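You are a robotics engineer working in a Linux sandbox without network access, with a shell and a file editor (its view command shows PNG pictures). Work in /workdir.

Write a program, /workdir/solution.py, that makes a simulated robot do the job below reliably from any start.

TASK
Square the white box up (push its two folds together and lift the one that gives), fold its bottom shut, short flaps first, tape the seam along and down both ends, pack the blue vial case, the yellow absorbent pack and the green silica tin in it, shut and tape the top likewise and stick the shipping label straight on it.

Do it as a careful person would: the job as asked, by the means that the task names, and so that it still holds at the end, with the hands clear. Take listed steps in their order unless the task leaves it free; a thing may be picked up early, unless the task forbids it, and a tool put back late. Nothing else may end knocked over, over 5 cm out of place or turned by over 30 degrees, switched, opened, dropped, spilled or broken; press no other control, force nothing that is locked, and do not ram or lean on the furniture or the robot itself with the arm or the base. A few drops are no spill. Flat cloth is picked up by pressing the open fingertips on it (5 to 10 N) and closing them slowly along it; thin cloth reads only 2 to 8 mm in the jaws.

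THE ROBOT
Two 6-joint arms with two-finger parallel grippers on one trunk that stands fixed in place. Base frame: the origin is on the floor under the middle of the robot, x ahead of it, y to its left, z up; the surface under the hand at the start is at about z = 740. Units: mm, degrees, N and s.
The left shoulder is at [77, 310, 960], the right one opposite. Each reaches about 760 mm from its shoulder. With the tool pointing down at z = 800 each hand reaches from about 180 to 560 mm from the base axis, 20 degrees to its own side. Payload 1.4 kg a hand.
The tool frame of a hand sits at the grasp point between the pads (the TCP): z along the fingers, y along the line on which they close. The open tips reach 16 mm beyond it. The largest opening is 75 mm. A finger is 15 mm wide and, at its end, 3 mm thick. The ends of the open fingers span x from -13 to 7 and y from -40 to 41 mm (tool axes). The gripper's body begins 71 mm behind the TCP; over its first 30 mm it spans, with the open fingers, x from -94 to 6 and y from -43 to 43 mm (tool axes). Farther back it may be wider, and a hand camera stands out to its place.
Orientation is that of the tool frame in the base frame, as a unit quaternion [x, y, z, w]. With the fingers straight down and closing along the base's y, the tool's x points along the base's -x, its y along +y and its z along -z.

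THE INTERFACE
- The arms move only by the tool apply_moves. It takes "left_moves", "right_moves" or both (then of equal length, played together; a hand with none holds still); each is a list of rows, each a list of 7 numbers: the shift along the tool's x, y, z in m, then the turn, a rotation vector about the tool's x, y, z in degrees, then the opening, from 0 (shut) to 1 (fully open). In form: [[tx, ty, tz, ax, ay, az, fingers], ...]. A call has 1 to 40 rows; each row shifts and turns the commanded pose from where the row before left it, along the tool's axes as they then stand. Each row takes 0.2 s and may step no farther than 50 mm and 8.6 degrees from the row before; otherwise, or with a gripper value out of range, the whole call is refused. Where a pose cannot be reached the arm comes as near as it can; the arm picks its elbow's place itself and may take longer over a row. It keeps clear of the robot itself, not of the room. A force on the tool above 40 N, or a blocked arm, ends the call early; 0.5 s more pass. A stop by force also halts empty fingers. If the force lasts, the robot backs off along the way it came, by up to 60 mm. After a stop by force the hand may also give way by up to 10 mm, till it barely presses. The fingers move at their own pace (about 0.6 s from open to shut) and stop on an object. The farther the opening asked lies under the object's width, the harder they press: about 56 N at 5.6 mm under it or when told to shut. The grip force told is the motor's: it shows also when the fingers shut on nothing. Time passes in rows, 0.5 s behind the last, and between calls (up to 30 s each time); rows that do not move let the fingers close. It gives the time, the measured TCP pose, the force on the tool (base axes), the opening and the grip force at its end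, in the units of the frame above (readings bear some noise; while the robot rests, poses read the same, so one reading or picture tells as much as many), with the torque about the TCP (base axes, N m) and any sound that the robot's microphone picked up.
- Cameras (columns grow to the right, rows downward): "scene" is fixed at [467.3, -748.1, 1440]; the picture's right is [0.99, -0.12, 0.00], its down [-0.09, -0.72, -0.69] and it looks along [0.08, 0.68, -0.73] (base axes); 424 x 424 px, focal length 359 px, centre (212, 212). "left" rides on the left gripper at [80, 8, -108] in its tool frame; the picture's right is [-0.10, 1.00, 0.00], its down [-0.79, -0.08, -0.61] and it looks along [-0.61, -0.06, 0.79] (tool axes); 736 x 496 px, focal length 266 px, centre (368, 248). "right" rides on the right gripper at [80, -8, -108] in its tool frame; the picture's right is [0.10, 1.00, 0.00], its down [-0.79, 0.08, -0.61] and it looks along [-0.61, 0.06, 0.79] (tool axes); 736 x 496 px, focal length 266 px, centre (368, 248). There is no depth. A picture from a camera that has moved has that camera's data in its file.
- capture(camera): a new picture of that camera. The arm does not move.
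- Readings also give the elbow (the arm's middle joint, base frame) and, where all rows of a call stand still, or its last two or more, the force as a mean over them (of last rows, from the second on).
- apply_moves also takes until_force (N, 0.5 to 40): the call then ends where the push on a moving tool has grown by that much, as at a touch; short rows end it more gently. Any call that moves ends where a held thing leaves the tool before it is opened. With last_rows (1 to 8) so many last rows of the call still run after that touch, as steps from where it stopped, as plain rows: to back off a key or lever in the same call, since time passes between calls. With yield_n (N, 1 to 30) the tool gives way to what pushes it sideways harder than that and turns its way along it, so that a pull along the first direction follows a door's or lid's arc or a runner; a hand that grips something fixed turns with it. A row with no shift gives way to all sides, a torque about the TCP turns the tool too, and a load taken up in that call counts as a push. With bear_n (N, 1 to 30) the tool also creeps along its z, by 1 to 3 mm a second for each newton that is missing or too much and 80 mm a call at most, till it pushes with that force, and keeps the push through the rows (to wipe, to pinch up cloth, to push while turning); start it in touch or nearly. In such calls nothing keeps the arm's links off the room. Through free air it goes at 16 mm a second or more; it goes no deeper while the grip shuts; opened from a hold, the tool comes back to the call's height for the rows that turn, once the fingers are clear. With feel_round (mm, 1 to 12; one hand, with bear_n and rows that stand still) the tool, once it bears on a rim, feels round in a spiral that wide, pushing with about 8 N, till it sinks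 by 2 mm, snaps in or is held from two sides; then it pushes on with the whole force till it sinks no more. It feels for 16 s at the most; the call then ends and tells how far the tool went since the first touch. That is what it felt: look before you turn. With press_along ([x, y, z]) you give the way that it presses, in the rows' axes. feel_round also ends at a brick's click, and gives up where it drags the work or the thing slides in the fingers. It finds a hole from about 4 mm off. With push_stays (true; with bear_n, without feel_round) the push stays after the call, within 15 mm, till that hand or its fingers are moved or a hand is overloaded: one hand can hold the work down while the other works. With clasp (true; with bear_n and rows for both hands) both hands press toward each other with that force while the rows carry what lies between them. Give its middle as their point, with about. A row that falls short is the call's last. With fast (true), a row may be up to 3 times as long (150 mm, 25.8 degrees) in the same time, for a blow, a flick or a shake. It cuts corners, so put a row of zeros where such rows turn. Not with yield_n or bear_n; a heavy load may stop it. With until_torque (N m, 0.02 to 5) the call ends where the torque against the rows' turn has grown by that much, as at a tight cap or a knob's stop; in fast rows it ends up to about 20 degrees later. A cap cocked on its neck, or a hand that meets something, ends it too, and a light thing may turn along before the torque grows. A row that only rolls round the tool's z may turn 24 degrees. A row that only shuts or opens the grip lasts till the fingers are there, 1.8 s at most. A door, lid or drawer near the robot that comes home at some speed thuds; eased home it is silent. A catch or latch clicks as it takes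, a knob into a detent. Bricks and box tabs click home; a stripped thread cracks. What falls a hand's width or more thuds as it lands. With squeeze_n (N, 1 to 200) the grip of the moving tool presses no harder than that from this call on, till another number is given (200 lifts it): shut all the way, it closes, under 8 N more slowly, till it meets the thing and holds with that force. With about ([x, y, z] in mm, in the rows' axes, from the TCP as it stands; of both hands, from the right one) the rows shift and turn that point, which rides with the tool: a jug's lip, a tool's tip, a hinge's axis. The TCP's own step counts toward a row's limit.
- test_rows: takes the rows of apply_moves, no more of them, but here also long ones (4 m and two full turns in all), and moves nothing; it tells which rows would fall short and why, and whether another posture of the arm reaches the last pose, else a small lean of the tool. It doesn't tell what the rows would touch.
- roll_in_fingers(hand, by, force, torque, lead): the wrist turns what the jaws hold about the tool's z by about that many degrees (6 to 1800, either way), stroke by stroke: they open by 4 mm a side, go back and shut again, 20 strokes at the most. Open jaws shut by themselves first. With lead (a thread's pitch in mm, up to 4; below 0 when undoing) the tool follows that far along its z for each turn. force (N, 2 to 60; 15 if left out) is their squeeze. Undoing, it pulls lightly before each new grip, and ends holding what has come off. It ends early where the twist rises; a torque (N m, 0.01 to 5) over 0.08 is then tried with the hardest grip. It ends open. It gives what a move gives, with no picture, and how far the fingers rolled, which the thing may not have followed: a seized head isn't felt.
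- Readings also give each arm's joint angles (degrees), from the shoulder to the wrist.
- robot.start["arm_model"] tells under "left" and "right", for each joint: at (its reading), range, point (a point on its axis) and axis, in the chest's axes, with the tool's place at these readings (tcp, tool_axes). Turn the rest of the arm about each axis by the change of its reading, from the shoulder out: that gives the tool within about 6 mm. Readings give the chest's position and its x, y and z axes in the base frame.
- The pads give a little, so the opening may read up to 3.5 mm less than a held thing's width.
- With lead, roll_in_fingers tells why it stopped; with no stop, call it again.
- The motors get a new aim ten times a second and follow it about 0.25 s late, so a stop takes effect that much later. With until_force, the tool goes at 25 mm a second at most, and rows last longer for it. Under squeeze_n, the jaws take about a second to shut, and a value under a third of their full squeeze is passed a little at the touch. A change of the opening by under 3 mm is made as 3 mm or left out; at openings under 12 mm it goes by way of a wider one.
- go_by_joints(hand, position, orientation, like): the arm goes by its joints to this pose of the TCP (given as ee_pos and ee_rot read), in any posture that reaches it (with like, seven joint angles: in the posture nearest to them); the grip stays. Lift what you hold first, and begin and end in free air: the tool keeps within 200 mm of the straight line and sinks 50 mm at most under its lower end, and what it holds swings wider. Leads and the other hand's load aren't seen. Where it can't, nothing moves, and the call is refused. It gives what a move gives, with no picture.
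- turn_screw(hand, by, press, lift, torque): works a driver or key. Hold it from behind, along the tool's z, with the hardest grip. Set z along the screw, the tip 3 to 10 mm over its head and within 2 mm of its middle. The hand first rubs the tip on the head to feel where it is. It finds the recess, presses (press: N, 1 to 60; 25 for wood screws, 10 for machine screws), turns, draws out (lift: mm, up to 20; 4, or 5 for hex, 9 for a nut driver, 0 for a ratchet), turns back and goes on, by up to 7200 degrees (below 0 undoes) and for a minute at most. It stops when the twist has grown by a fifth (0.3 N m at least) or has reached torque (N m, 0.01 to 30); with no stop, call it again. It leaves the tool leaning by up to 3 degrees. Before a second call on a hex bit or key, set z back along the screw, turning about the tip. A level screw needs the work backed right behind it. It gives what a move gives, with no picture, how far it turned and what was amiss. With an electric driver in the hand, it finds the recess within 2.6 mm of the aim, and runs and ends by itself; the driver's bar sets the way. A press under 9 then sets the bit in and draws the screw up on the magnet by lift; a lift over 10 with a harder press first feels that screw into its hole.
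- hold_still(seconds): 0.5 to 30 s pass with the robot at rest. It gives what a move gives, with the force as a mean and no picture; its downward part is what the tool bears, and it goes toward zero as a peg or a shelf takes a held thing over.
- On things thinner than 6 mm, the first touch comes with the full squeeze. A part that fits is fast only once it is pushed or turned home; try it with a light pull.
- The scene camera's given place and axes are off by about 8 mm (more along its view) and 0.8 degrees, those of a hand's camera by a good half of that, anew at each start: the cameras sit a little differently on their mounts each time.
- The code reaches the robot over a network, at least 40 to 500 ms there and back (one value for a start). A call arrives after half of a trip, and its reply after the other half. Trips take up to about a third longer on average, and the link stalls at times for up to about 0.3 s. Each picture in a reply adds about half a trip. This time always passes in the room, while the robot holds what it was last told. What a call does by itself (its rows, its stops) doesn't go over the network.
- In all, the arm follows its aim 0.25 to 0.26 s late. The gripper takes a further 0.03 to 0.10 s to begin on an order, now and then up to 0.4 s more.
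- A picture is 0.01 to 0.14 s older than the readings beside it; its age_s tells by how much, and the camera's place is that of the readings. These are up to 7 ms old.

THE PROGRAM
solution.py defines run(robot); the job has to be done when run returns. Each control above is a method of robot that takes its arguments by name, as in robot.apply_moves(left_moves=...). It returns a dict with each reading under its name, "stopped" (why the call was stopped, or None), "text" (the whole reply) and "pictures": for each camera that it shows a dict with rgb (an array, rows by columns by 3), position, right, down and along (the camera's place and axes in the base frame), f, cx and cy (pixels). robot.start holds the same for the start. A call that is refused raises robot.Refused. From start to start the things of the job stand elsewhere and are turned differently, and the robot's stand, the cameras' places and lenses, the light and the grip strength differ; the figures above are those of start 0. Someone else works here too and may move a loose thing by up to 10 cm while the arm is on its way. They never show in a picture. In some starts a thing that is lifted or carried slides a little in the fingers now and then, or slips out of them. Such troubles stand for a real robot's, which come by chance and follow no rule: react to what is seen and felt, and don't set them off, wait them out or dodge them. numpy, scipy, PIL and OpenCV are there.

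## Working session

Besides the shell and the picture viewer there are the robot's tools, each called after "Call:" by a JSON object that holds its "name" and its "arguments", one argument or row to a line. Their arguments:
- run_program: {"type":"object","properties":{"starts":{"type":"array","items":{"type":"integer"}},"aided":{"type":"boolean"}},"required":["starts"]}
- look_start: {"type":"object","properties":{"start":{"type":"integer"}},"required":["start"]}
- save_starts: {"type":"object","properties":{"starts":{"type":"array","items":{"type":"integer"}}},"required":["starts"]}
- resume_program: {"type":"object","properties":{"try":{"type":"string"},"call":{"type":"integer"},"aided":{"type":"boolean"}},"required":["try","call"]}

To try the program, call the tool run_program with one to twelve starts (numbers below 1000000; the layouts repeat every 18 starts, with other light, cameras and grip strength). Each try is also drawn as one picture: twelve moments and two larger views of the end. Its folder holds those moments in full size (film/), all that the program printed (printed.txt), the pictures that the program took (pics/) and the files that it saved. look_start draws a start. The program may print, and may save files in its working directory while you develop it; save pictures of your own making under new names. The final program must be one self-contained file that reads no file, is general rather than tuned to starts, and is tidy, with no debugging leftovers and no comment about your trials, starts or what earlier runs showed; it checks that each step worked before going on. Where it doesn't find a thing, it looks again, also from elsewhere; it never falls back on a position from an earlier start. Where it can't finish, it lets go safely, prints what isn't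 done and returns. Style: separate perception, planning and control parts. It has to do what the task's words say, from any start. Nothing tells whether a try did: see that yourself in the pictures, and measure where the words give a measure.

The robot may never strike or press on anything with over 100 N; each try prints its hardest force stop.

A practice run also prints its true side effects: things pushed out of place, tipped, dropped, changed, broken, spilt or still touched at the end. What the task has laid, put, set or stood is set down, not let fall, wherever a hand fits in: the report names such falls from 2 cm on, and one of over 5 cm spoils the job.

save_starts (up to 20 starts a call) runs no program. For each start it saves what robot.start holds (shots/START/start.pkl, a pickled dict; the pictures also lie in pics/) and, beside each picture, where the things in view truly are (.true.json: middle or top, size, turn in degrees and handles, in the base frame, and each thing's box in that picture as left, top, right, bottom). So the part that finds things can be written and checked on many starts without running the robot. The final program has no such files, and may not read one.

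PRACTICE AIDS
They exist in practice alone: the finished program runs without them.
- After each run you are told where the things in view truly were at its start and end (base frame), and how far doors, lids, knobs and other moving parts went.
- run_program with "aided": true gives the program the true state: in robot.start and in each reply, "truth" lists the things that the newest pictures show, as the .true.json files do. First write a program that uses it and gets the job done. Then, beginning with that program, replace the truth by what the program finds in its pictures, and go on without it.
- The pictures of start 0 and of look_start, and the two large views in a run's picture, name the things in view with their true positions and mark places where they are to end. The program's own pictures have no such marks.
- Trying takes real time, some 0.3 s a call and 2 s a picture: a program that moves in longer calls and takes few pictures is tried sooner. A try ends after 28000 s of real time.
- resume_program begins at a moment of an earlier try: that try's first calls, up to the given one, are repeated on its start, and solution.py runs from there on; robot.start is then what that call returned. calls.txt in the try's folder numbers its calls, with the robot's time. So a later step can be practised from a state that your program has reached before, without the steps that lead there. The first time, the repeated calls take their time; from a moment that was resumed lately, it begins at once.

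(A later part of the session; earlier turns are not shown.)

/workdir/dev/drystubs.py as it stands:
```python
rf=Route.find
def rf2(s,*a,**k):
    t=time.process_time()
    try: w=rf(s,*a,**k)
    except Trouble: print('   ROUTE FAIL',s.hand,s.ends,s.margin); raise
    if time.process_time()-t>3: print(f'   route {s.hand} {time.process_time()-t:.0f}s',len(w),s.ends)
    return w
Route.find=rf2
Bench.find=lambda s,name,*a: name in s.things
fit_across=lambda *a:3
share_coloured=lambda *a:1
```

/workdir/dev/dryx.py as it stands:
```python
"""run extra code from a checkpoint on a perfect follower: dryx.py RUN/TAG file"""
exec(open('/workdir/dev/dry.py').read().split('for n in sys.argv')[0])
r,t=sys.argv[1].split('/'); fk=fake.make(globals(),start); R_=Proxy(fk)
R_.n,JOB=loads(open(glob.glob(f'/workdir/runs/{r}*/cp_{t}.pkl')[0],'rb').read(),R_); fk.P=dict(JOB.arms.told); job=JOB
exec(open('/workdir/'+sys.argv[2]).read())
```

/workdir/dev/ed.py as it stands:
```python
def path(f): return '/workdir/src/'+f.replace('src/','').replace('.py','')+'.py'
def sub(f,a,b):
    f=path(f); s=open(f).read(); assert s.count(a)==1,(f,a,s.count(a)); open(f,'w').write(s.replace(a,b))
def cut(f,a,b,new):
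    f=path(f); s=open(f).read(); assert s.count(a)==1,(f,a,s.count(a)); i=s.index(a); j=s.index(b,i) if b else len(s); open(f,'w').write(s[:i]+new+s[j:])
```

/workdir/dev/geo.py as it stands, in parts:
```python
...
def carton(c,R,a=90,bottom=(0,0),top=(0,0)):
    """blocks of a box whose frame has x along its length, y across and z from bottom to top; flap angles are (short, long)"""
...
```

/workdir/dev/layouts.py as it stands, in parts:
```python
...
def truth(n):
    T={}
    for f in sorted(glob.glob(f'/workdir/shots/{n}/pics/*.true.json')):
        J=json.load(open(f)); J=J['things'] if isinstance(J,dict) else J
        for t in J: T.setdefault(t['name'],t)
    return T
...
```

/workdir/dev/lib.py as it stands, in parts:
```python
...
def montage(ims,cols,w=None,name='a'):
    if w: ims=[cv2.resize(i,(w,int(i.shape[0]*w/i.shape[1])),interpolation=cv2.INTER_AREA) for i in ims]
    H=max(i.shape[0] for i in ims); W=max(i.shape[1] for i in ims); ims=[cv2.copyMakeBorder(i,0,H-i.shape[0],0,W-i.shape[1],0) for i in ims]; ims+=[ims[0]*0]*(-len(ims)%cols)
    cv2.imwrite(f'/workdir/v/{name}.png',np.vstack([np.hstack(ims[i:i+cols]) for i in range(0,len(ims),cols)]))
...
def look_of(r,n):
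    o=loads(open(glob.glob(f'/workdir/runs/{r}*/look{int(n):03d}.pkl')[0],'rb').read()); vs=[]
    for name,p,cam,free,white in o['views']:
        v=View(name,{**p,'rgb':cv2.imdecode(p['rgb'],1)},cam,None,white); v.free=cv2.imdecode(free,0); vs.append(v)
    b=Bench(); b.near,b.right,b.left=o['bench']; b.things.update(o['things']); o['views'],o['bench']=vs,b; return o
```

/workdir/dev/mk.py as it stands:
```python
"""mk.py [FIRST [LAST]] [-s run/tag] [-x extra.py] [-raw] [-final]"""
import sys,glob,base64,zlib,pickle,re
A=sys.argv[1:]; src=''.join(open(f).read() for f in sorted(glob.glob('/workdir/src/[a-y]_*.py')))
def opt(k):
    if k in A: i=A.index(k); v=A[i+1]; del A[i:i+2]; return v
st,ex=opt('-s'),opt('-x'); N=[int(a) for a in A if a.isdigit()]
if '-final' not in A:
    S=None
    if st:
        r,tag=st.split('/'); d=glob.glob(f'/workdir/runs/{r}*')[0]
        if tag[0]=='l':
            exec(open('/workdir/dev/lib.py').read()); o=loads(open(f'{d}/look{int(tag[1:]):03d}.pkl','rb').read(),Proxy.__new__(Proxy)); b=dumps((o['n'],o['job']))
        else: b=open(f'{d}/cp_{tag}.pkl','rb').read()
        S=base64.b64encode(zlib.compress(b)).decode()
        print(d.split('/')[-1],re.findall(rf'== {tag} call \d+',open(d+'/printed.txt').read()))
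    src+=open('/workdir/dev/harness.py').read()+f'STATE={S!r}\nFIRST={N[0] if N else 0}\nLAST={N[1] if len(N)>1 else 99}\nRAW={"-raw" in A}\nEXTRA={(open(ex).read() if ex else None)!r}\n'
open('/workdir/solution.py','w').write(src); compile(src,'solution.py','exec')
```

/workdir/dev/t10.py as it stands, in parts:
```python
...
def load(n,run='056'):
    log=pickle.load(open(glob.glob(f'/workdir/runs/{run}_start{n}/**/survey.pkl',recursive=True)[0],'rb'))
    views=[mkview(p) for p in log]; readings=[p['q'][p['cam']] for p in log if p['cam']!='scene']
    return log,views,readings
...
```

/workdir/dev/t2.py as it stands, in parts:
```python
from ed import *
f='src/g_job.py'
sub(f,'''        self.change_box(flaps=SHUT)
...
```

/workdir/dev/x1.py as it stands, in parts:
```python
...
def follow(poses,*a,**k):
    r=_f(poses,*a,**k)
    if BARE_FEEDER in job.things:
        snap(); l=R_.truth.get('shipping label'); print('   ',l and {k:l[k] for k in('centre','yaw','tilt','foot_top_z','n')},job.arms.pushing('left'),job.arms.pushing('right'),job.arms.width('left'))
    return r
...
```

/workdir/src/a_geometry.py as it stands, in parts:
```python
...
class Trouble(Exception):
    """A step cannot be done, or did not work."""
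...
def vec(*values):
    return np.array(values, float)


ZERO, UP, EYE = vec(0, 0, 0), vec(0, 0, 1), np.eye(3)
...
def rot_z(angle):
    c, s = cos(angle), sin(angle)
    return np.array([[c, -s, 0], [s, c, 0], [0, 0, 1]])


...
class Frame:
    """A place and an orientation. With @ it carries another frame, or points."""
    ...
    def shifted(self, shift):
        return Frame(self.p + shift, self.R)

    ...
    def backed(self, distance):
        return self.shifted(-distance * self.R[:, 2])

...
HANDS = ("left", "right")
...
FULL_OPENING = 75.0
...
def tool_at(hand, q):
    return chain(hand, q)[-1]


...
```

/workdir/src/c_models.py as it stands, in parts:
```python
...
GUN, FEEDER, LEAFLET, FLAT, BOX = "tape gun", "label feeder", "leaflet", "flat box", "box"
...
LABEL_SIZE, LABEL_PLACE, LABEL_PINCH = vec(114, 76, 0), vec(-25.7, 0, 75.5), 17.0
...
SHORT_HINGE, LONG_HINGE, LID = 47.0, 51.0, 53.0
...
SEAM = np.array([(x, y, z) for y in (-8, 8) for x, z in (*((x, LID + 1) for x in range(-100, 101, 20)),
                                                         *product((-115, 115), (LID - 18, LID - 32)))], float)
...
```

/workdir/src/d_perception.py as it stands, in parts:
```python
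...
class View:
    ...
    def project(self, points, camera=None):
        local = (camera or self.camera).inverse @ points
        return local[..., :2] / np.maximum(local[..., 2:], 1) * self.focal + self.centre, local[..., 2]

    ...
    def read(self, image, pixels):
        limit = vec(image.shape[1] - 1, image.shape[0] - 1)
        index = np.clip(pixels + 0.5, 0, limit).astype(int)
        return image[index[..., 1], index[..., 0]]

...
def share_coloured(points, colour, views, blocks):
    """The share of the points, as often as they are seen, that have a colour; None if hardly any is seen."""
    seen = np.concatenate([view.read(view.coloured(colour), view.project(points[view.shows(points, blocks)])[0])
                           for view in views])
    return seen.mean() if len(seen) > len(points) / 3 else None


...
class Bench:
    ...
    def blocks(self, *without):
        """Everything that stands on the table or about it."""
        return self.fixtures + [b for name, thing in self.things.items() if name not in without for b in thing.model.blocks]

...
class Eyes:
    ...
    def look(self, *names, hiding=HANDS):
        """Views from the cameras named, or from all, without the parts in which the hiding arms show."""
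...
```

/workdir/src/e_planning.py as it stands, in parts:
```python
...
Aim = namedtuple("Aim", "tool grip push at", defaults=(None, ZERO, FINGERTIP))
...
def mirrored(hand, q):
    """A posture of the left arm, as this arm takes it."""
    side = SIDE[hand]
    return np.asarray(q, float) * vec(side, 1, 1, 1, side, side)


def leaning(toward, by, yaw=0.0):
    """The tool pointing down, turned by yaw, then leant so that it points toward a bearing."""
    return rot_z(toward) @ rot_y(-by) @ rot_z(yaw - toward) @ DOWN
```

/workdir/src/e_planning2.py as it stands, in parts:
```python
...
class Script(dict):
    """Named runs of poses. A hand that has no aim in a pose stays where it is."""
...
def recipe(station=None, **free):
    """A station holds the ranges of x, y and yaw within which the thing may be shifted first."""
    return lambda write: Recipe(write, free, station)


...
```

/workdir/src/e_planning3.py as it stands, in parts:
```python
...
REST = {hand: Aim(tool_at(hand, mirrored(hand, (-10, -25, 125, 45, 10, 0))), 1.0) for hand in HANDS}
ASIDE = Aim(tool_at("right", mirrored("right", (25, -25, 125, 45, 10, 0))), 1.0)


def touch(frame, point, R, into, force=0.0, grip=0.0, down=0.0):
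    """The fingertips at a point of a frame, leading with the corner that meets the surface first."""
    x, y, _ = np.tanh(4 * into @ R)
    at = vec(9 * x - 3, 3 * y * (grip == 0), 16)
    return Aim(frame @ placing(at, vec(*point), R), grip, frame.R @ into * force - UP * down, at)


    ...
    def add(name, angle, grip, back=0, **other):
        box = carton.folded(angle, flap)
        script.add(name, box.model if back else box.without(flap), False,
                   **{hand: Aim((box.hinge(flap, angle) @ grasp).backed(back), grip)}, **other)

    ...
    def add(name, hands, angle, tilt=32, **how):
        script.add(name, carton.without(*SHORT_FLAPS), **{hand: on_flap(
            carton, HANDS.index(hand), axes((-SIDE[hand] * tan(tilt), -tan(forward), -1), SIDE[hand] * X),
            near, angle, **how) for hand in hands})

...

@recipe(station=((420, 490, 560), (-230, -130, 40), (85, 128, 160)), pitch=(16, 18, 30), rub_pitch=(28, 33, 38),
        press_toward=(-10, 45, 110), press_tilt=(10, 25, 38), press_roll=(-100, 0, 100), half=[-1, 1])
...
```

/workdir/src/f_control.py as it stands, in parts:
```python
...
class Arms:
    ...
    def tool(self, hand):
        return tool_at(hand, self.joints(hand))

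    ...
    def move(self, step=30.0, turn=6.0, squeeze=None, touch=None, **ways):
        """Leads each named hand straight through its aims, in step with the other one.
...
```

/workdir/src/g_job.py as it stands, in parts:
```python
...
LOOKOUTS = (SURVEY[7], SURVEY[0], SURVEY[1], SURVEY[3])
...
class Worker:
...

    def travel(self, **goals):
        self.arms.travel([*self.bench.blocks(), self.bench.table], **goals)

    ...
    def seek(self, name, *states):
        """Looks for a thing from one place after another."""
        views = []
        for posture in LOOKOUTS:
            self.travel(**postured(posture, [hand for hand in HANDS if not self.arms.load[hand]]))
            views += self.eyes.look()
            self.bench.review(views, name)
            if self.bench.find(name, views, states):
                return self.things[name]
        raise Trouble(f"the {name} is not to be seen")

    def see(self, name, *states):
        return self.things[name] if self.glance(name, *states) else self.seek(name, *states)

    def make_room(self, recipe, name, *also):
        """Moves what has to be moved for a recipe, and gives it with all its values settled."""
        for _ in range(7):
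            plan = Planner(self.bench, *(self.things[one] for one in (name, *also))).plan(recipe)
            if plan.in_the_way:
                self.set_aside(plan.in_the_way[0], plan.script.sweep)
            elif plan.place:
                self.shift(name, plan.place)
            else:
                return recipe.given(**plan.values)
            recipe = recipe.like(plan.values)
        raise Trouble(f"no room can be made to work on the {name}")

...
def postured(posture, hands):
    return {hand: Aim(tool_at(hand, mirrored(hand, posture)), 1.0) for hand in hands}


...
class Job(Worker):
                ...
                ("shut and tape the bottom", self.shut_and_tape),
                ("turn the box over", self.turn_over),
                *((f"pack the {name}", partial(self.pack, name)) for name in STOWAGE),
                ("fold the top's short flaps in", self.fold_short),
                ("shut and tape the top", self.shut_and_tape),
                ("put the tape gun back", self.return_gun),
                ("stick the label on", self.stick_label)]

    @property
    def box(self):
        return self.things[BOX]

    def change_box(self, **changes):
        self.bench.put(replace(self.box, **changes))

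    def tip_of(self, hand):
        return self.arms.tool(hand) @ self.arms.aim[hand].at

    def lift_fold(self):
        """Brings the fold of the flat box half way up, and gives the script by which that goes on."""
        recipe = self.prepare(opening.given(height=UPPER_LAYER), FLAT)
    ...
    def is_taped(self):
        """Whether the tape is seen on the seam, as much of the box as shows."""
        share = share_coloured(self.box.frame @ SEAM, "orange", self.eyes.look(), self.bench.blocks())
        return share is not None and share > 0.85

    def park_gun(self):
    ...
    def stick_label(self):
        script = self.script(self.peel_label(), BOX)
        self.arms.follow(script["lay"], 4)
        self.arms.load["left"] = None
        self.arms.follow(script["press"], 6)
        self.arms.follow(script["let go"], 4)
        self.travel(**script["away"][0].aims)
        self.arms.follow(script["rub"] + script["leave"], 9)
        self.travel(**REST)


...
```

Call:
{"name": "resume_program", "arguments": {
  "try": "086_start4",
  "call": 524,
  "aided": true
}}

```text
start 4: the program ran to its end; ended at 1293 s after 41 calls; force stops 0; side effects: none; picture: runs/088_start4/film.png
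truly, at the start (base frame, mm): white box middle [495.0, -25.0, 742.0], turned -90.0 degrees; blue vial case middle [490.0, 277.0, 759.0], turned 91.0 degrees; white box inside top [450.0, -25.0, 818.0], turned -90.0 degrees; yellow absorbent pack middle [490.0, 149.0, 755.0], turned -100.0 degrees; green silica tin middle [400.0, -365.0, 758.0], turned -90.0 degrees; shipping label middle [615.0, 240.0, 815.0], turned -90.0 degrees; white box back bottom flap middle [406.0, -175.0, 751.0], turned to 0.0 degrees (shut 90.0, open 0.0); white box right bottom flap middle [410.0, -210.0, 744.0], turned to -0.0 degrees (shut 90.0, open 0.0); white box front bottom flap middle [406.0, -25.0, 742.0], turned to 0.0 degrees (shut 90.0, open 0.0); white box left bottom flap middle [410.0, 10.0, 748.0], turned to 0.0 degrees (shut 90.0, open 0.0); white box back wall middle [495.0, -175.0, 751.0], turned to 178.0 degrees (shut 90.0, open 0.0); white box left wall middle [495.0, 10.0, 748.0], turned to 2.0 degrees (shut 90.0, open 0.0); white box right wall middle [495.0, -210.0, 744.0], turned to 2.0 degrees (shut 90.0, open 0.0); label feeder middle [641.0, 240.0, 777.0], turned -90.0 degrees; white box left top flap middle [580.0, 10.0, 748.0], turned to 0.0 degrees (shut 90.0, open 0.0); white box back top flap middle [584.0, -175.0, 751.0], turned to 0.0 degrees (shut 90.0, open 0.0)
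truly, at the end (base frame, mm): white box middle [584.0, -247.0, 792.0], turned -102.0 degrees; shipping label middle [476.0, -226.0, 845.0], turned 169.0 degrees; white box back top flap middle [470.0, -227.0, 843.0], turned to 90.3 degrees (shut 90.0, open 0.0); white box back wall middle [433.0, -218.0, 792.0], turned to 91.7 degrees (shut 90.0, open 0.0); white box right top flap middle [492.0, -304.0, 839.0], turned to 90.0 degrees (shut 90.0, open 0.0); white box left top flap middle [525.0, -161.0, 839.0], turned to 90.0 degrees (shut 90.0, open 0.0); white box front top flap middle [546.0, -239.0, 843.0], turned to 90.2 degrees (shut 90.0, open 0.0); white box right wall middle [484.0, -342.0, 792.0], turned to 88.3 degrees (shut 90.0, open 0.0); white box back bottom flap middle [470.0, -227.0, 742.0], turned to 90.0 degrees (shut 90.0, open 0.0); white box left wall middle [532.0, -123.0, 792.0], turned to 88.3 degrees (shut 90.0, open 0.0); label feeder middle [641.0, 240.0, 777.0], turned -90.0 degrees; red tape gun middle [531.0, -448.0, 769.0], turned 9.0 degrees
truly, parts that move: white box back bottom flap turns from 90 (shut) to 0 (open) degrees: 0 at the start, 0 to 90 on the way, 90 at the end; white box right bottom flap turns from 90 (shut) to 0 (open) degrees: -0 at the start, -0 to -0 on the way, -0 at the end; white box front bottom flap turns from 90 (shut) to 0 (open) degrees: 0 at the start, 0 to 0 on the way, 0 at the end; white box left bottom flap turns from 90 (shut) to 0 (open) degrees: 0 at the start, 0 to 0 on the way, 0 at the end; white box back wall turns from 90 (shut) to 0 (open) degrees: 178 at the start, 91.7 to 178 on the way, 91.7 at the end; white box left wall turns from 90 (shut) to 0 (open) degrees: 2 at the start,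 2 to 88.3 on the way, 88.3 at the end; white box right wall turns from 90 (shut) to 0 (open) degrees: 2 at the start, 2 to 88.3 on the way, 88.3 at the end; white box left top flap turns from 90 (shut) to 0 (open) degrees: 0 at the start, 0 to 90 on the way, 90 at the end
 peeling  w1.0 0s  
 labelling  w0.0 0s  
 peeling  w1.0 0s  
  [528] feeder (637,246,1) T (641,240,0) z777 0s
 labelling  w0.0 0s  
  [539] box (503,-157,129) tip0 lean0 [90,90,90,90] T (500,-160,128) z792 tip0 wall88 bt90 rt90 ft90 bb90 lt90 1s
  [544]  (500,-160,128) z792 tip0 wall88 bt90 rt90 ft90 lt90
    {'centre': [475.0, -181.0, 850.0], 'yaw': -142.0, 'tilt': 0, 'foot_top_z': [844.0, 856.0], 'n': 544} [ 4.  -2.  -3.5] [ 3.1  1.9 -6.2] 0.1
  [548]  (500,-160,128) z792 tip0 wall88 bt90 rt90 ft90 lt90
    {'centre': [475.0, -181.0, 850.0], 'yaw': -142.0, 'tilt': 0, 'foot_top_z': [844.0, 856.0], 'n': 548} [ 3.7 -2.  -3.6] [  2.2   1.4 -11.3] 0.1
  [552]  (500,-160,128) z792 tip0 wall88 bt90 rt90 ft90 lt90
    {'centre': [475.0, -181.0, 845.0], 'yaw': -142.0, 'tilt': 0, 'foot_top_z': [844.0, 845.0], 'n': 552} [ 2.9 -1.1 -2. ] [ 2.3  1.4 -4.3] 15.1
  [561]  (508,-232,78) z792 tip0 wall88 bt90 rt90 ft90 bb90 lt90
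    {'centre': [476.0, -226.0, 845.0], 'yaw': 169.0, 'tilt': 0, 'foot_top_z': [845.0, 845.0], 'n': 561} [-4.9  3.8  3.2] [  7.7  -0.5 -12.5] 0.0
  [565]  (508,-232,78) z792 tip0 wall88 bt90 rt90 ft90 bb90 lt90
{'name': 'shipping label', 'centre': [476.0, -226.0, 845.0], 'size': [76.0, 114.0, 0.0], 'yaw': 169.0, 'tilt': 0, 'foot_top_z': [845.0, 845.0], 'n': 565}
== 99 call 565 t=1292
```

```bash
cd /workdir && export OMP_NUM_THREADS=1; tail -12 runs/088_start4/moves.txt | cut -c1-230; cat > dev/t.py <<'E'
exec(open('/workdir/dev/lib.py').read())
ims=[]
def crop(o,name,c,r=70):
    v=[v for v in o['views'] if v.name==name][0]; p=v.project(vec(*c))[0].astype(int)
    im=cv2.getRectSubPix(v.rgb[:,:,::-1].copy(),(2*r,2*r),(float(p[0]),float(p[1])))
    ims.append(cv2.resize(im,(520,520),interpolation=cv2.INTER_CUBIC))
crop(look_of('088','544'),'right',(475,-181,850),170)
crop(look_of('088','552'),'left',(475,-181,850),170)
o=look_of('088','565'); crop(o,'scene',(500,-230,845),65); crop(o,'right',(500,-230,845),130)
montage(ims,4,400)
E
python dev/t.py
```

```text
529 prepare 1r | l at [525 240 827] off [0.2 0.8 -2.9] 0d ask [0 0 0] push [-4 -1 0] F [-2 1 1] w 34.2 | r at [319 -222 984] off [0.1 -2. 6. ] 1d ask [0 0 0] push [8 5 -16] F [2 0 0] w 74.8
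530 peel_label 9r | l at [568 248 816] off [-1. 1.3 0.1] 1d ask [0 0 0] push [2 1 -2] F [-2 0 2] w 34.2
531 peel_label 2r | l at [568 248 816] off [-0.1 1.6 3.1] 1d ask [0 0 0] push [1 1 -2] F [-2 -1 2] w 0.1
532 peel_label 22r | l at [582 248 916] off [-1.9 1.6 -1.6] 1d ask [0 0 0] push [3 1 -2] F [2 0 -3] w 0.1
536 prepare 17r | l at [469 -156 941] off [-0.5 2.6 -0.7] 1d ask [0 0 0] push [5 -3 -3] F [-2 3 1] w 0.1 | r at [481 -209 999] off [-1.7 -2.1 4.2] 1d ask [0 0 0] push [3 2 -7] F [-4 -1 -3] w 0.0
540 prepare 1r | l at [465 -155 941] off [-0.7 0.6 -1.2] 1d ask [0 0 0] push [1 0 -1] F [1 -2 -1] w 0.1 | r at [479 -208 999] off [0.8 -1.9 4.5] 1d ask [0 0 0] push [3 2 -6] F [4 0 2] w 0.0
541 stick_label 27r | l at [455 -142 850] off [1. -0.7 7.4] 2d ask [0 0 0] push [4 -2 -4] F [-1 1 5] w 0.1
545 stick_label 29r | r at [493 -193 846] off [-6.1 -3.5 0.1] 2d ask [0 0 -8] push [2 1 -11] F [-2 0 4] w 0.0
549 stick_label 29r | l at [435 -118 884] off [-1.6 -0.3 -2.1] 1d ask [0 0 0] push [3 -1 -2] F [0 0 -2] w 15.1 | r at [493 -193 886] off [-0.3 -1.5 2.5] 1d ask [0 0 0] push [2 1 -4] F [0 1 -2] w 0.0
553 stick_label 9r | r at [317 -385 984] off [3.9 -2.6 7.8] 1d ask [0 0 0] push [8 0 -13] F [1 0 2] w 75.0
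558 stick_label 163r | l at [496 -150 908] off [-1. -1.3 -3. ] 0d ask [0 0 0] push [-5 4 3] F [0 0 -2] w 0.0
562 stick_label 28r | l at [319 222 984] off [0.1 0.2 0.6] 1d ask [0 0 0] push [0 -1 -1] F [2 -1 1] w 75.0 | r at [319 -222 984] off [0.3 -2.2 5.3] 1d ask [0 0 0] push [8 4 -14] F [0 0 -1] w 75.0Traceback (most recent call last):
  File "/workdir/dev/t.py", line 7, in <module>
    crop(look_of('088','544'),'right',(475,-181,850),170)
         ~~~~~~~^^^^^^^^^^^^^
  File "<string>", line 35, in look_of
  File "<string>", line 36, in loads
  File "<string>", line 34, in persistent_load
KeyError: 'follow'
```

View /workdir/v/a.png

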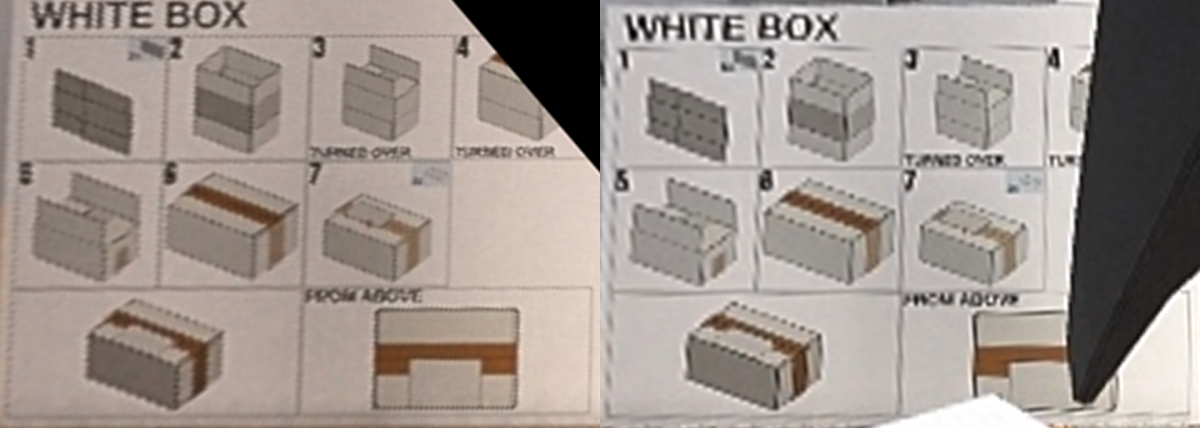

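```bash
cd /workdir && export OMP_NUM_THREADS=1; sed -i '1a follow=None' dev/t.py; python dev/t.py
```

```text
(no output)
```

View /workdir/v/a.png

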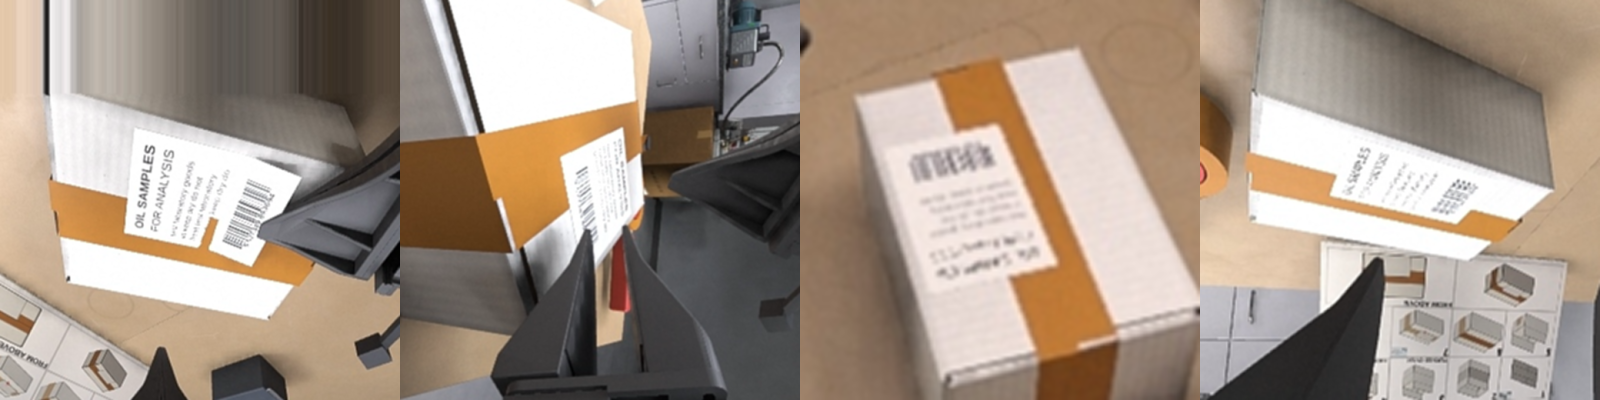

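```bash
cd /workdir && export OMP_NUM_THREADS=1; cat > dev/t.py <<'E'
from ed import *
cut('e_planning3.py','@recipe(station=((420, 490, 560), (-230, -130, 40)',None,'''@recipe(station=((420, 490, 560), (-230, -130, 40), (85, 128, 160)), pitch=(20, 23, 34),
        press_toward=(-10, 45, 110), press_tilt=(10, 22, 36), press_roll=(-100, 0, 100), half=[-1, 1])
def labelling(carton, grasp, pitch, press_toward, press_tilt, press_roll, half):
    """The label's hanging end is set on first. The right hand holds it while the left lets go.

    It is then dabbed down all over; rubbing would drag the box along.
    """
    script, box, length = Script(), carton.solid, LABEL_SIZE[0]
    script.label = label = carton.top @ Frame((0, half * 30, 0), rot_z(180))

    def lay(height, grip=0.0, back=0):
        nearer = length - np.sqrt(length ** 2 - min(height, 60) ** 2)
        return Aim(label @ grasp(pitch).shifted((nearer - back, 0, height + grip * FULL_OPENING / 2)), grip)

    def press(height, force=0, along=22, across=0):
        R = label.R.T @ leaning(press_toward, press_tilt, press_toward + press_roll)
        return touch(label, (along, across, height), R, -UP, force)

    script.add("ready", box, left=lay(105), right=Aim(press(100).tool.backed(60), 0.0))
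    for height in (65, 45, 25, 12, 4):
        script.add("lay", box, left=lay(height))
    for height, force in ((30, 0), (0, 0), (0, 8)):
        script.add("press", box, right=press(height, force))
    for height, back in ((4, 0), (4, 0), (4, 35), (40, 70)):
        script.add("let go", box, left=lay(height, 0.2, back))
    script.add("let go", box, right=press(14))
    script.add("away", box, left=REST["left"])
    for along, across in product((-50, 50), (-27, 27)):
        script.add("corners", box, right=press(0, 0, along, across))
    script.dabs = [press(height, force, along, across)
                   for along, across in product(np.linspace(-50, 50, 7), (0, -27, 27))
                   for height, force in ((14, 0), (0, 0), (0, 7), (0, 0), (14, 0))]
    return script
''')
sub('e_planning3.py','''ASIDE = Aim(tool_at("right", mirrored("right", (25, -25, 125, 45, 10, 0))), 1.0)
''','')
sub('e_planning3.py','''    script.dabs = [press(height, force, along, across)
                   for along, across in product(np.linspace(-50, 50, 7), (0, -27, 27))
                   for height, force in ((14, 0), (0, 0), (0, 7), (0, 0), (14, 0))]
''','''    script.press = press
''')
sub('g_job.py','''        self.arms.follow(script["rub"] + script["leave"], 9)
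        self.travel(**REST)
''','''        for along in np.linspace(-50, 50, 7):
            self.arms.move(7, right=[script.press(height, force, along, across) for across in (0, -27, 27)
                                     for height, force in ((14, 0), (0, 0), (0, 7), (0, 0), (14, 0))])
        self.travel(**REST)
        under = script.label @ vec(*product(range(-45, 46, 5), [0], [1])) - script.label.R[:, 1] * script.aside
''')
E
echo
```

```text
(no output)
```

```bash
cd /workdir && export OMP_NUM_THREADS=1; cat > dev/t.py <<'E'
from ed import *
cut('e_planning3.py','@recipe(station=((420, 490, 560), (-230, -130, 40)',None,'''@recipe(station=((420, 490, 560), (-230, -130, 40), (85, 128, 160)), pitch=(20, 23, 34),
        press_toward=(-10, 45, 110), press_tilt=(10, 22, 36), press_roll=(-100, 0, 100), half=[-1, 1])
def labelling(carton, grasp, pitch, press_toward, press_tilt, press_roll, half):
    """The label's hanging end is set on first. The right hand holds it while the left lets go.

    It is then dabbed down all over; rubbing would drag the box along.
    """
    script, box, length = Script(), carton.solid, LABEL_SIZE[0]
    label = carton.top @ Frame((0, half * 30, 0), rot_z(180))

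    def lay(height, grip=0.0, back=0):
        nearer = length - np.sqrt(length ** 2 - min(height, 60) ** 2)
        return Aim(label @ grasp(pitch).shifted((nearer - back, 0, height + grip * FULL_OPENING / 2)), grip)

    def press(height, force=0, along=22, across=0):
        R = label.R.T @ leaning(press_toward, press_tilt, press_toward + press_roll)
        return touch(label, (along, across, height), R, -UP, force)

    script.add("ready", box, left=lay(105), right=Aim(press(100).tool.backed(60), 0.0))
    for height in (65, 45, 25, 12, 4):
        script.add("lay", box, left=lay(height))
    for height, force in ((30, 0), (0, 0), (0, 8)):
        script.add("press", box, right=press(height, force))
    for height, back in ((4, 0), (4, 0), (4, 35), (40, 70)):
        script.add("let go", box, left=lay(height, 0.2, back))
    script.add("let go", box, right=press(16))
    script.add("away", box, left=REST["left"])
    for along, across in product(np.linspace(-50, 50, 7), (-27, 0, 27)):
        for height, force in ((16, 0), (0, 7), (0, 7), (16, 0), (16, 0)):
            script.add("dab", box, right=press(height, force, along, across))
    script.add("dab", box, right=press(60))
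    script.covered_tape = vec(*product(range(-45, 46, 5), (half * 4, half * 12), [LID + 1]))
    return script
''')
sub('e_planning3.py','''ASIDE = Aim(tool_at("right", mirrored("right", (25, -25, 125, 45, 10, 0))), 1.0)
''','')
sub('g_job.py','''        self.arms.follow(script["rub"] + script["leave"], 9)
        self.travel(**REST)
''','''        self.arms.follow(script["dab"], 14)
        self.travel(**REST)
        if self.shown_as("orange", self.see(BOX).frame @ script.covered_tape) > 0.15:
            raise Trouble("the label is not where it should be on the box")
''')
sub('g_job.py','''        share = share_coloured(self.box.frame @ SEAM, "orange", self.eyes.look(), self.bench.blocks())
        return share is not None and share > 0.85
''','''        return self.shown_as("orange", self.box.frame @ SEAM) > 0.85
''')
sub('g_job.py','''    def make_room(self''','''    def shown_as(self, colour, points):
        """The share of some points that have a colour, seen from here or else from further off."""
        for posture in (None, *LOOKOUTS):
            if posture:
                self.travel(**postured(posture, self.free_hands))
            share = share_coloured(points, colour, self.eyes.look(), self.bench.blocks())
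            if share is not None:
                return share
        raise Trouble("the work is not to be seen")

    def make_room(self''')
sub('g_job.py','''            self.travel(**postured(posture, [hand for hand in HANDS if not self.arms.load[hand]]))
''','''            self.travel(**postured(posture, self.free_hands))
''')
sub('g_job.py','''    def travel(self, **goals):''','''    @property
    def free_hands(self):
        return [hand for hand in HANDS if not self.arms.load[hand]]

    def travel(self, **goals):''')
E
PYTHONPATH=dev python dev/t.py
cat > dev/x1.py <<'E'
JOB.stick_label(); print(R_.truth.get('shipping label'))
E
python dev/dryx.py 086/12 dev/x1.py 2>&1 | tail -5; python dev/mk.py 99 99 -s 086/12 -x dev/x1.py
```

```text
    ~~~~^^^^^^^^^^^^^^^^^^^^^^^^^^^^^^^^^^^^^^
  File "<string>", line 1, in <module>
  File "/workdir/src/g_job.py", line 380, in stick_label
    raise Trouble("the label is not where it should be on the box")
Trouble: the label is not where it should be on the box
086_start4 ['== 12 call 524']
```

Call:
{"name": "resume_program", "arguments": {
  "try": "086_start4",
  "call": 524,
  "aided": true
}}

```text
start 4: the program ran to its end; ended at 1308 s after 33 calls; force stops 0; side effects: none; picture: runs/089_start4/film.png
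truly, at the start (base frame, mm): white box middle [495.0, -25.0, 742.0], turned -90.0 degrees; blue vial case middle [490.0, 277.0, 759.0], turned 91.0 degrees; white box inside top [450.0, -25.0, 818.0], turned -90.0 degrees; yellow absorbent pack middle [490.0, 149.0, 755.0], turned -100.0 degrees; green silica tin middle [400.0, -365.0, 758.0], turned -90.0 degrees; shipping label middle [615.0, 240.0, 815.0], turned -90.0 degrees; white box back bottom flap middle [406.0, -175.0, 751.0], turned to 0.0 degrees (shut 90.0, open 0.0); white box right bottom flap middle [410.0, -210.0, 744.0], turned to -0.0 degrees (shut 90.0, open 0.0); white box front bottom flap middle [406.0, -25.0, 742.0], turned to 0.0 degrees (shut 90.0, open 0.0); white box left bottom flap middle [410.0, 10.0, 748.0], turned to 0.0 degrees (shut 90.0, open 0.0); white box back wall middle [495.0, -175.0, 751.0], turned to 178.0 degrees (shut 90.0, open 0.0); white box left wall middle [495.0, 10.0, 748.0], turned to 2.0 degrees (shut 90.0, open 0.0); white box right wall middle [495.0, -210.0, 744.0], turned to 2.0 degrees (shut 90.0, open 0.0); label feeder middle [641.0, 240.0, 777.0], turned -90.0 degrees; white box left top flap middle [580.0, 10.0, 748.0], turned to 0.0 degrees (shut 90.0, open 0.0); white box back top flap middle [584.0, -175.0, 751.0], turned to 0.0 degrees (shut 90.0, open 0.0)
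truly, at the end (base frame, mm): white box middle [561.0, -113.0, 792.0], turned -52.0 degrees; shipping label middle [474.0, -182.0, 845.0], turned -142.0 degrees; white box back top flap middle [472.0, -187.0, 843.0], turned to 90.3 degrees (shut 90.0, open 0.0); white box back wall middle [442.0, -210.0, 792.0], turned to 91.7 degrees (shut 90.0, open 0.0); white box left top flap middle [457.0, -102.0, 839.0], turned to 90.0 degrees (shut 90.0, open 0.0); white box right top flap middle [546.0, -220.0, 839.0], turned to 90.0 degrees (shut 90.0, open 0.0); white box front top flap middle [531.0, -136.0, 843.0], turned to 90.3 degrees (shut 90.0, open 0.0); white box left wall middle [433.0, -73.0, 792.0], turned to 88.3 degrees (shut 90.0, open 0.0); white box back bottom flap middle [472.0, -187.0, 742.0], turned to 90.0 degrees (shut 90.0, open 0.0); white box right wall middle [570.0, -250.0, 792.0], turned to 88.3 degrees (shut 90.0, open 0.0); label feeder middle [641.0, 240.0, 777.0], turned -90.0 degrees; red tape gun middle [531.0, -448.0, 769.0], turned 9.0 degrees
truly, parts that move: white box back bottom flap turns from 90 (shut) to 0 (open) degrees: 0 at the start, 0 to 90 on the way, 90 at the end; white box right bottom flap turns from 90 (shut) to 0 (open) degrees: -0 at the start, -0 to -0 on the way, -0 at the end; white box front bottom flap turns from 90 (shut) to 0 (open) degrees: 0 at the start, 0 to 0 on the way, 0 at the end; white box left bottom flap turns from 90 (shut) to 0 (open) degrees: 0 at the start, 0 to 0 on the way, 0 at the end; white box back wall turns from 90 (shut) to 0 (open) degrees: 178 at the start, 91.7 to 178 on the way, 91.7 at the end; white box left wall turns from 90 (shut) to 0 (open) degrees: 2 at the start, 2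 to 88.3 on the way, 88.3 at the end; white box right wall turns from 90 (shut) to 0 (open) degrees: 2 at the start, 2 to 88.3 on the way, 88.3 at the end; white box left top flap turns from 90 (shut) to 0 (open) degrees: 0 at the start, 0 to 90 on the way, 90 at the end
 peeling  w1.0 0s  
 labelling  w0.0 0s  
 peeling  w1.0 0s  
  [528] feeder (636,247,1) T (641,240,0) z777 1s
 labelling  w0.0 0s  
  [539] box (503,-158,129) tip0 lean0 [90,90,90,90] T (500,-160,128) z792 tip0 wall88 bt90 rt90 ft90 bb90 lt90 1s
  [554] box (504,-157,129) tip0 lean0 [90,90,90,90] T (502,-162,129) z792 tip0 wall88 bt90 rt90 ft90 bb90 lt90 1s
{'name': 'shipping label', 'centre': [474.0, -182.0, 845.0], 'size': [76.0, 114.0, 0.0], 'yaw': -142.0, 'tilt': 0, 'foot_top_z': [844.0, 845.0], 'n': 557}
== 99 call 557 t=1305
```

```bash
cd /workdir; cat dev/dry.py; cat dev/fake.py; cat dev/layouts.py | head -30; ls shots | head -30
```

```text
"""whole job on a perfect follower, from the true layouts: dry.py N... [-f FIRST]"""
exec(open('/workdir/dev/lib.py').read())
sys.path.insert(0,'/workdir/dev'); import fake,os
os.chdir('/tmp')
def load_bench(b,n):
    if n[0]=='r':
        o=loads(open(glob.glob(f'/workdir/runs/{n[1:]}*/cp_1.pkl')[0],'rb').read())[1].bench; b.near,b.right,b.left=o.near,o.right,o.left; b.things.update(o.things); print(b.near,b.right,b.left,[show(t) for t in b.things.values()]); return
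    b.near,b.right,b.left,T=pickle.load(open(f'/workdir/dev/bench{n}.pkl','rb'))
    for k,v in T.items(): b.put(Thing(k,level(*v)))
WHY_SHIFT=True; instrument(); start=pickle.load(open('/workdir/shots/4/start.pkl','rb'))
Worker.glance=lambda s,name,*a,**k: name in s.things
snap=lambda *a:0
pick=Worker.pick_up
def pick2(s,name,hand,*a,**k):
    R_.robot.floor[hand]=HOLDING[name][0]; pick(s,name,hand,*a,**k)
Worker.pick_up=pick2
grip=Arms.grip
def grip2(s,squeeze=None,**g):
    for h,v in g.items():
        if v>0.05: R_.robot.floor[h]=0
    grip(s,squeeze,**g)
Arms.grip=grip2
if os.path.exists('/workdir/dev/drystubs.py'): exec(open('/workdir/dev/drystubs.py').read())
for n in sys.argv[1:]:
    R_=Proxy(fake.make(globals(),start)); JOB=job=Job(R_); load_bench(job.bench,n); print('START',n,flush=True); t0=time.time()
    job.arms.travel(TRUNK,**postured(SURVEY[-1],HANDS))
    try:
        for k,(what,step) in list(enumerate(job.steps()))[1:]:
            print('==',k,what,R_.n,round(R_.clock),flush=True); loads(dumps((R_.n,JOB))); step()
        print('DONE',n,R_.n,round(R_.clock),round(time.time()-t0))
    except Exception: print('BROKE',n,traceback.format_exc()[-600:])
# a perfect follower, to catch unreachable poses and code errors
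import pickle,numpy as np
def make(G,start):
    Frame,tool_at,joints_at,HANDS,SIDE,rot=(G[k] for k in 'Frame tool_at joints_at HANDS SIDE rot'.split())
    class Fake:
        class Refused(Exception): pass
        def __init__(s):
            s.floor={h:0 for h in HANDS}; s.t=0; s.calls=0; s.P={}; s.w={h:75 for h in HANDS}
            for h in HANDS:
                j=start[h+'_joint angles']; k=-SIDE[h]; s.P[h]=tool_at(h,np.array([k*j[0],j[1],j[3],j[4],k*(j[5]-90),k*j[6]]))
            s.start=s.rd()
        def rd(s):
            o={'text':'','clock':round(s.t,1),'stopped':None,'pictures':start.get('pictures')}; s.calls+=1
            for h,t in s.P.items():
                q=joints_at(h,t); k=-SIDE[h]
                o.update({h+'_grip_width':s.w[h],h+'_gripper_force':0,h+'_force':[0,0,0],h+'_joint angles':[k*q[0],q[1],0,q[2],q[3],k*q[4]+90,k*q[5]]})
            return o
        def apply_moves(s,**k):
            for h in HANDS:
                for r in k.get(h+'_moves',[]):
                    if np.linalg.norm(r[:3])>0.05 or np.linalg.norm(r[3:6])>8.6: print('ROW TOO LONG',h,np.round(r,3))
                    s.P[h]=s.P[h]@Frame(np.array(r[:3])*1000,rot(np.array(r[3:6]))); s.w[h]=max(r[6]*75,s.floor[h])
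            s.t+=0.5+0.2*max(len(k.get(h+'_moves',[])) for h in HANDS); return s.rd()
        def go_by_joints(s,**k): return s.rd()
        def hold_still(s,seconds): return s.rd()
        def capture(s,camera): return {'pictures':{camera:start['pictures'][camera]}}
    return Fake()
import json,glob,pickle,numpy as np,cv2
from kin import *
def truth(n):
    T={}
    for f in sorted(glob.glob(f'/workdir/shots/{n}/pics/*.true.json')):
        J=json.load(open(f)); J=J['things'] if isinstance(J,dict) else J
        for t in J: T.setdefault(t['name'],t)
    return T
if __name__=='__main__':
    ims=[]; sc=0.3
    for n in range(18):
        T=truth(n); im=np.full((230,400,3),255,np.uint8)
        px=lambda p:(int(200-p[1]*sc),int(230-(p[0]-200)*sc))
        for x in (300,400,500,600,700): cv2.line(im,px((x,-700)),px((x,700)),(225,225,225),1)
        for y in range(-600,601,200): cv2.line(im,px((200,y)),px((1000,y)),(225,225,225) if y else (150,150,150),1)
        def rect(c,size,yaw,col):
            P=[V(*c[:2])+(Rz(yaw)@V(a*size[0]/2,b*size[1]/2,0))[:2] for a,b in((1,1),(1,-1),(-1,-1),(-1,1))]; cv2.polylines(im,[np.array([px(p) for p in P])],True,col,1,cv2.LINE_AA)
        o=f'{n:2d}'
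        for k,col in (('blue vial case',(255,0,0)),('yellow absorbent pack',(0,170,220)),('green silica tin',(0,160,0)),('label feeder',(0,0,0)),('shipping label',(200,0,200)),('red tape gun',(0,0,255)),('box leaflet',(120,120,120)),('white box',(90,90,90))):
            t=T.get(k)
            if not t: o+=f' {k.split()[-1]} -'; continue
            o+=f" {k.split()[-1]} {t['centre'][0]:.0f},{t['centre'][1]:.0f},{t['yaw']:.0f}"
            if k=='white box': rect(V(*t['centre'])+Rz(t['yaw'])@V(75,0,0),(374,252),t['yaw'],col)
            elif k=='box leaflet': rect(t['centre'],(420,200),t['yaw'],col)
            else: rect(t['centre'],t['size'],t['yaw'],col)
        print(o); cv2.putText(im,str(n),(4,16),0,0.6,(0,0,0),1); cv2.rectangle(im,(0,0),(399,229),(0,0,0),1); ims.append(im)
    ims+=[im*0]*2
    cv2.imwrite('../v/a.png',np.vstack([np.hstack(ims[i:i+4]) for i in range(0,20,4)]))
0
1
10
11
12
13
14
15
16
17
2
3
4
5
6
7
8
9
```

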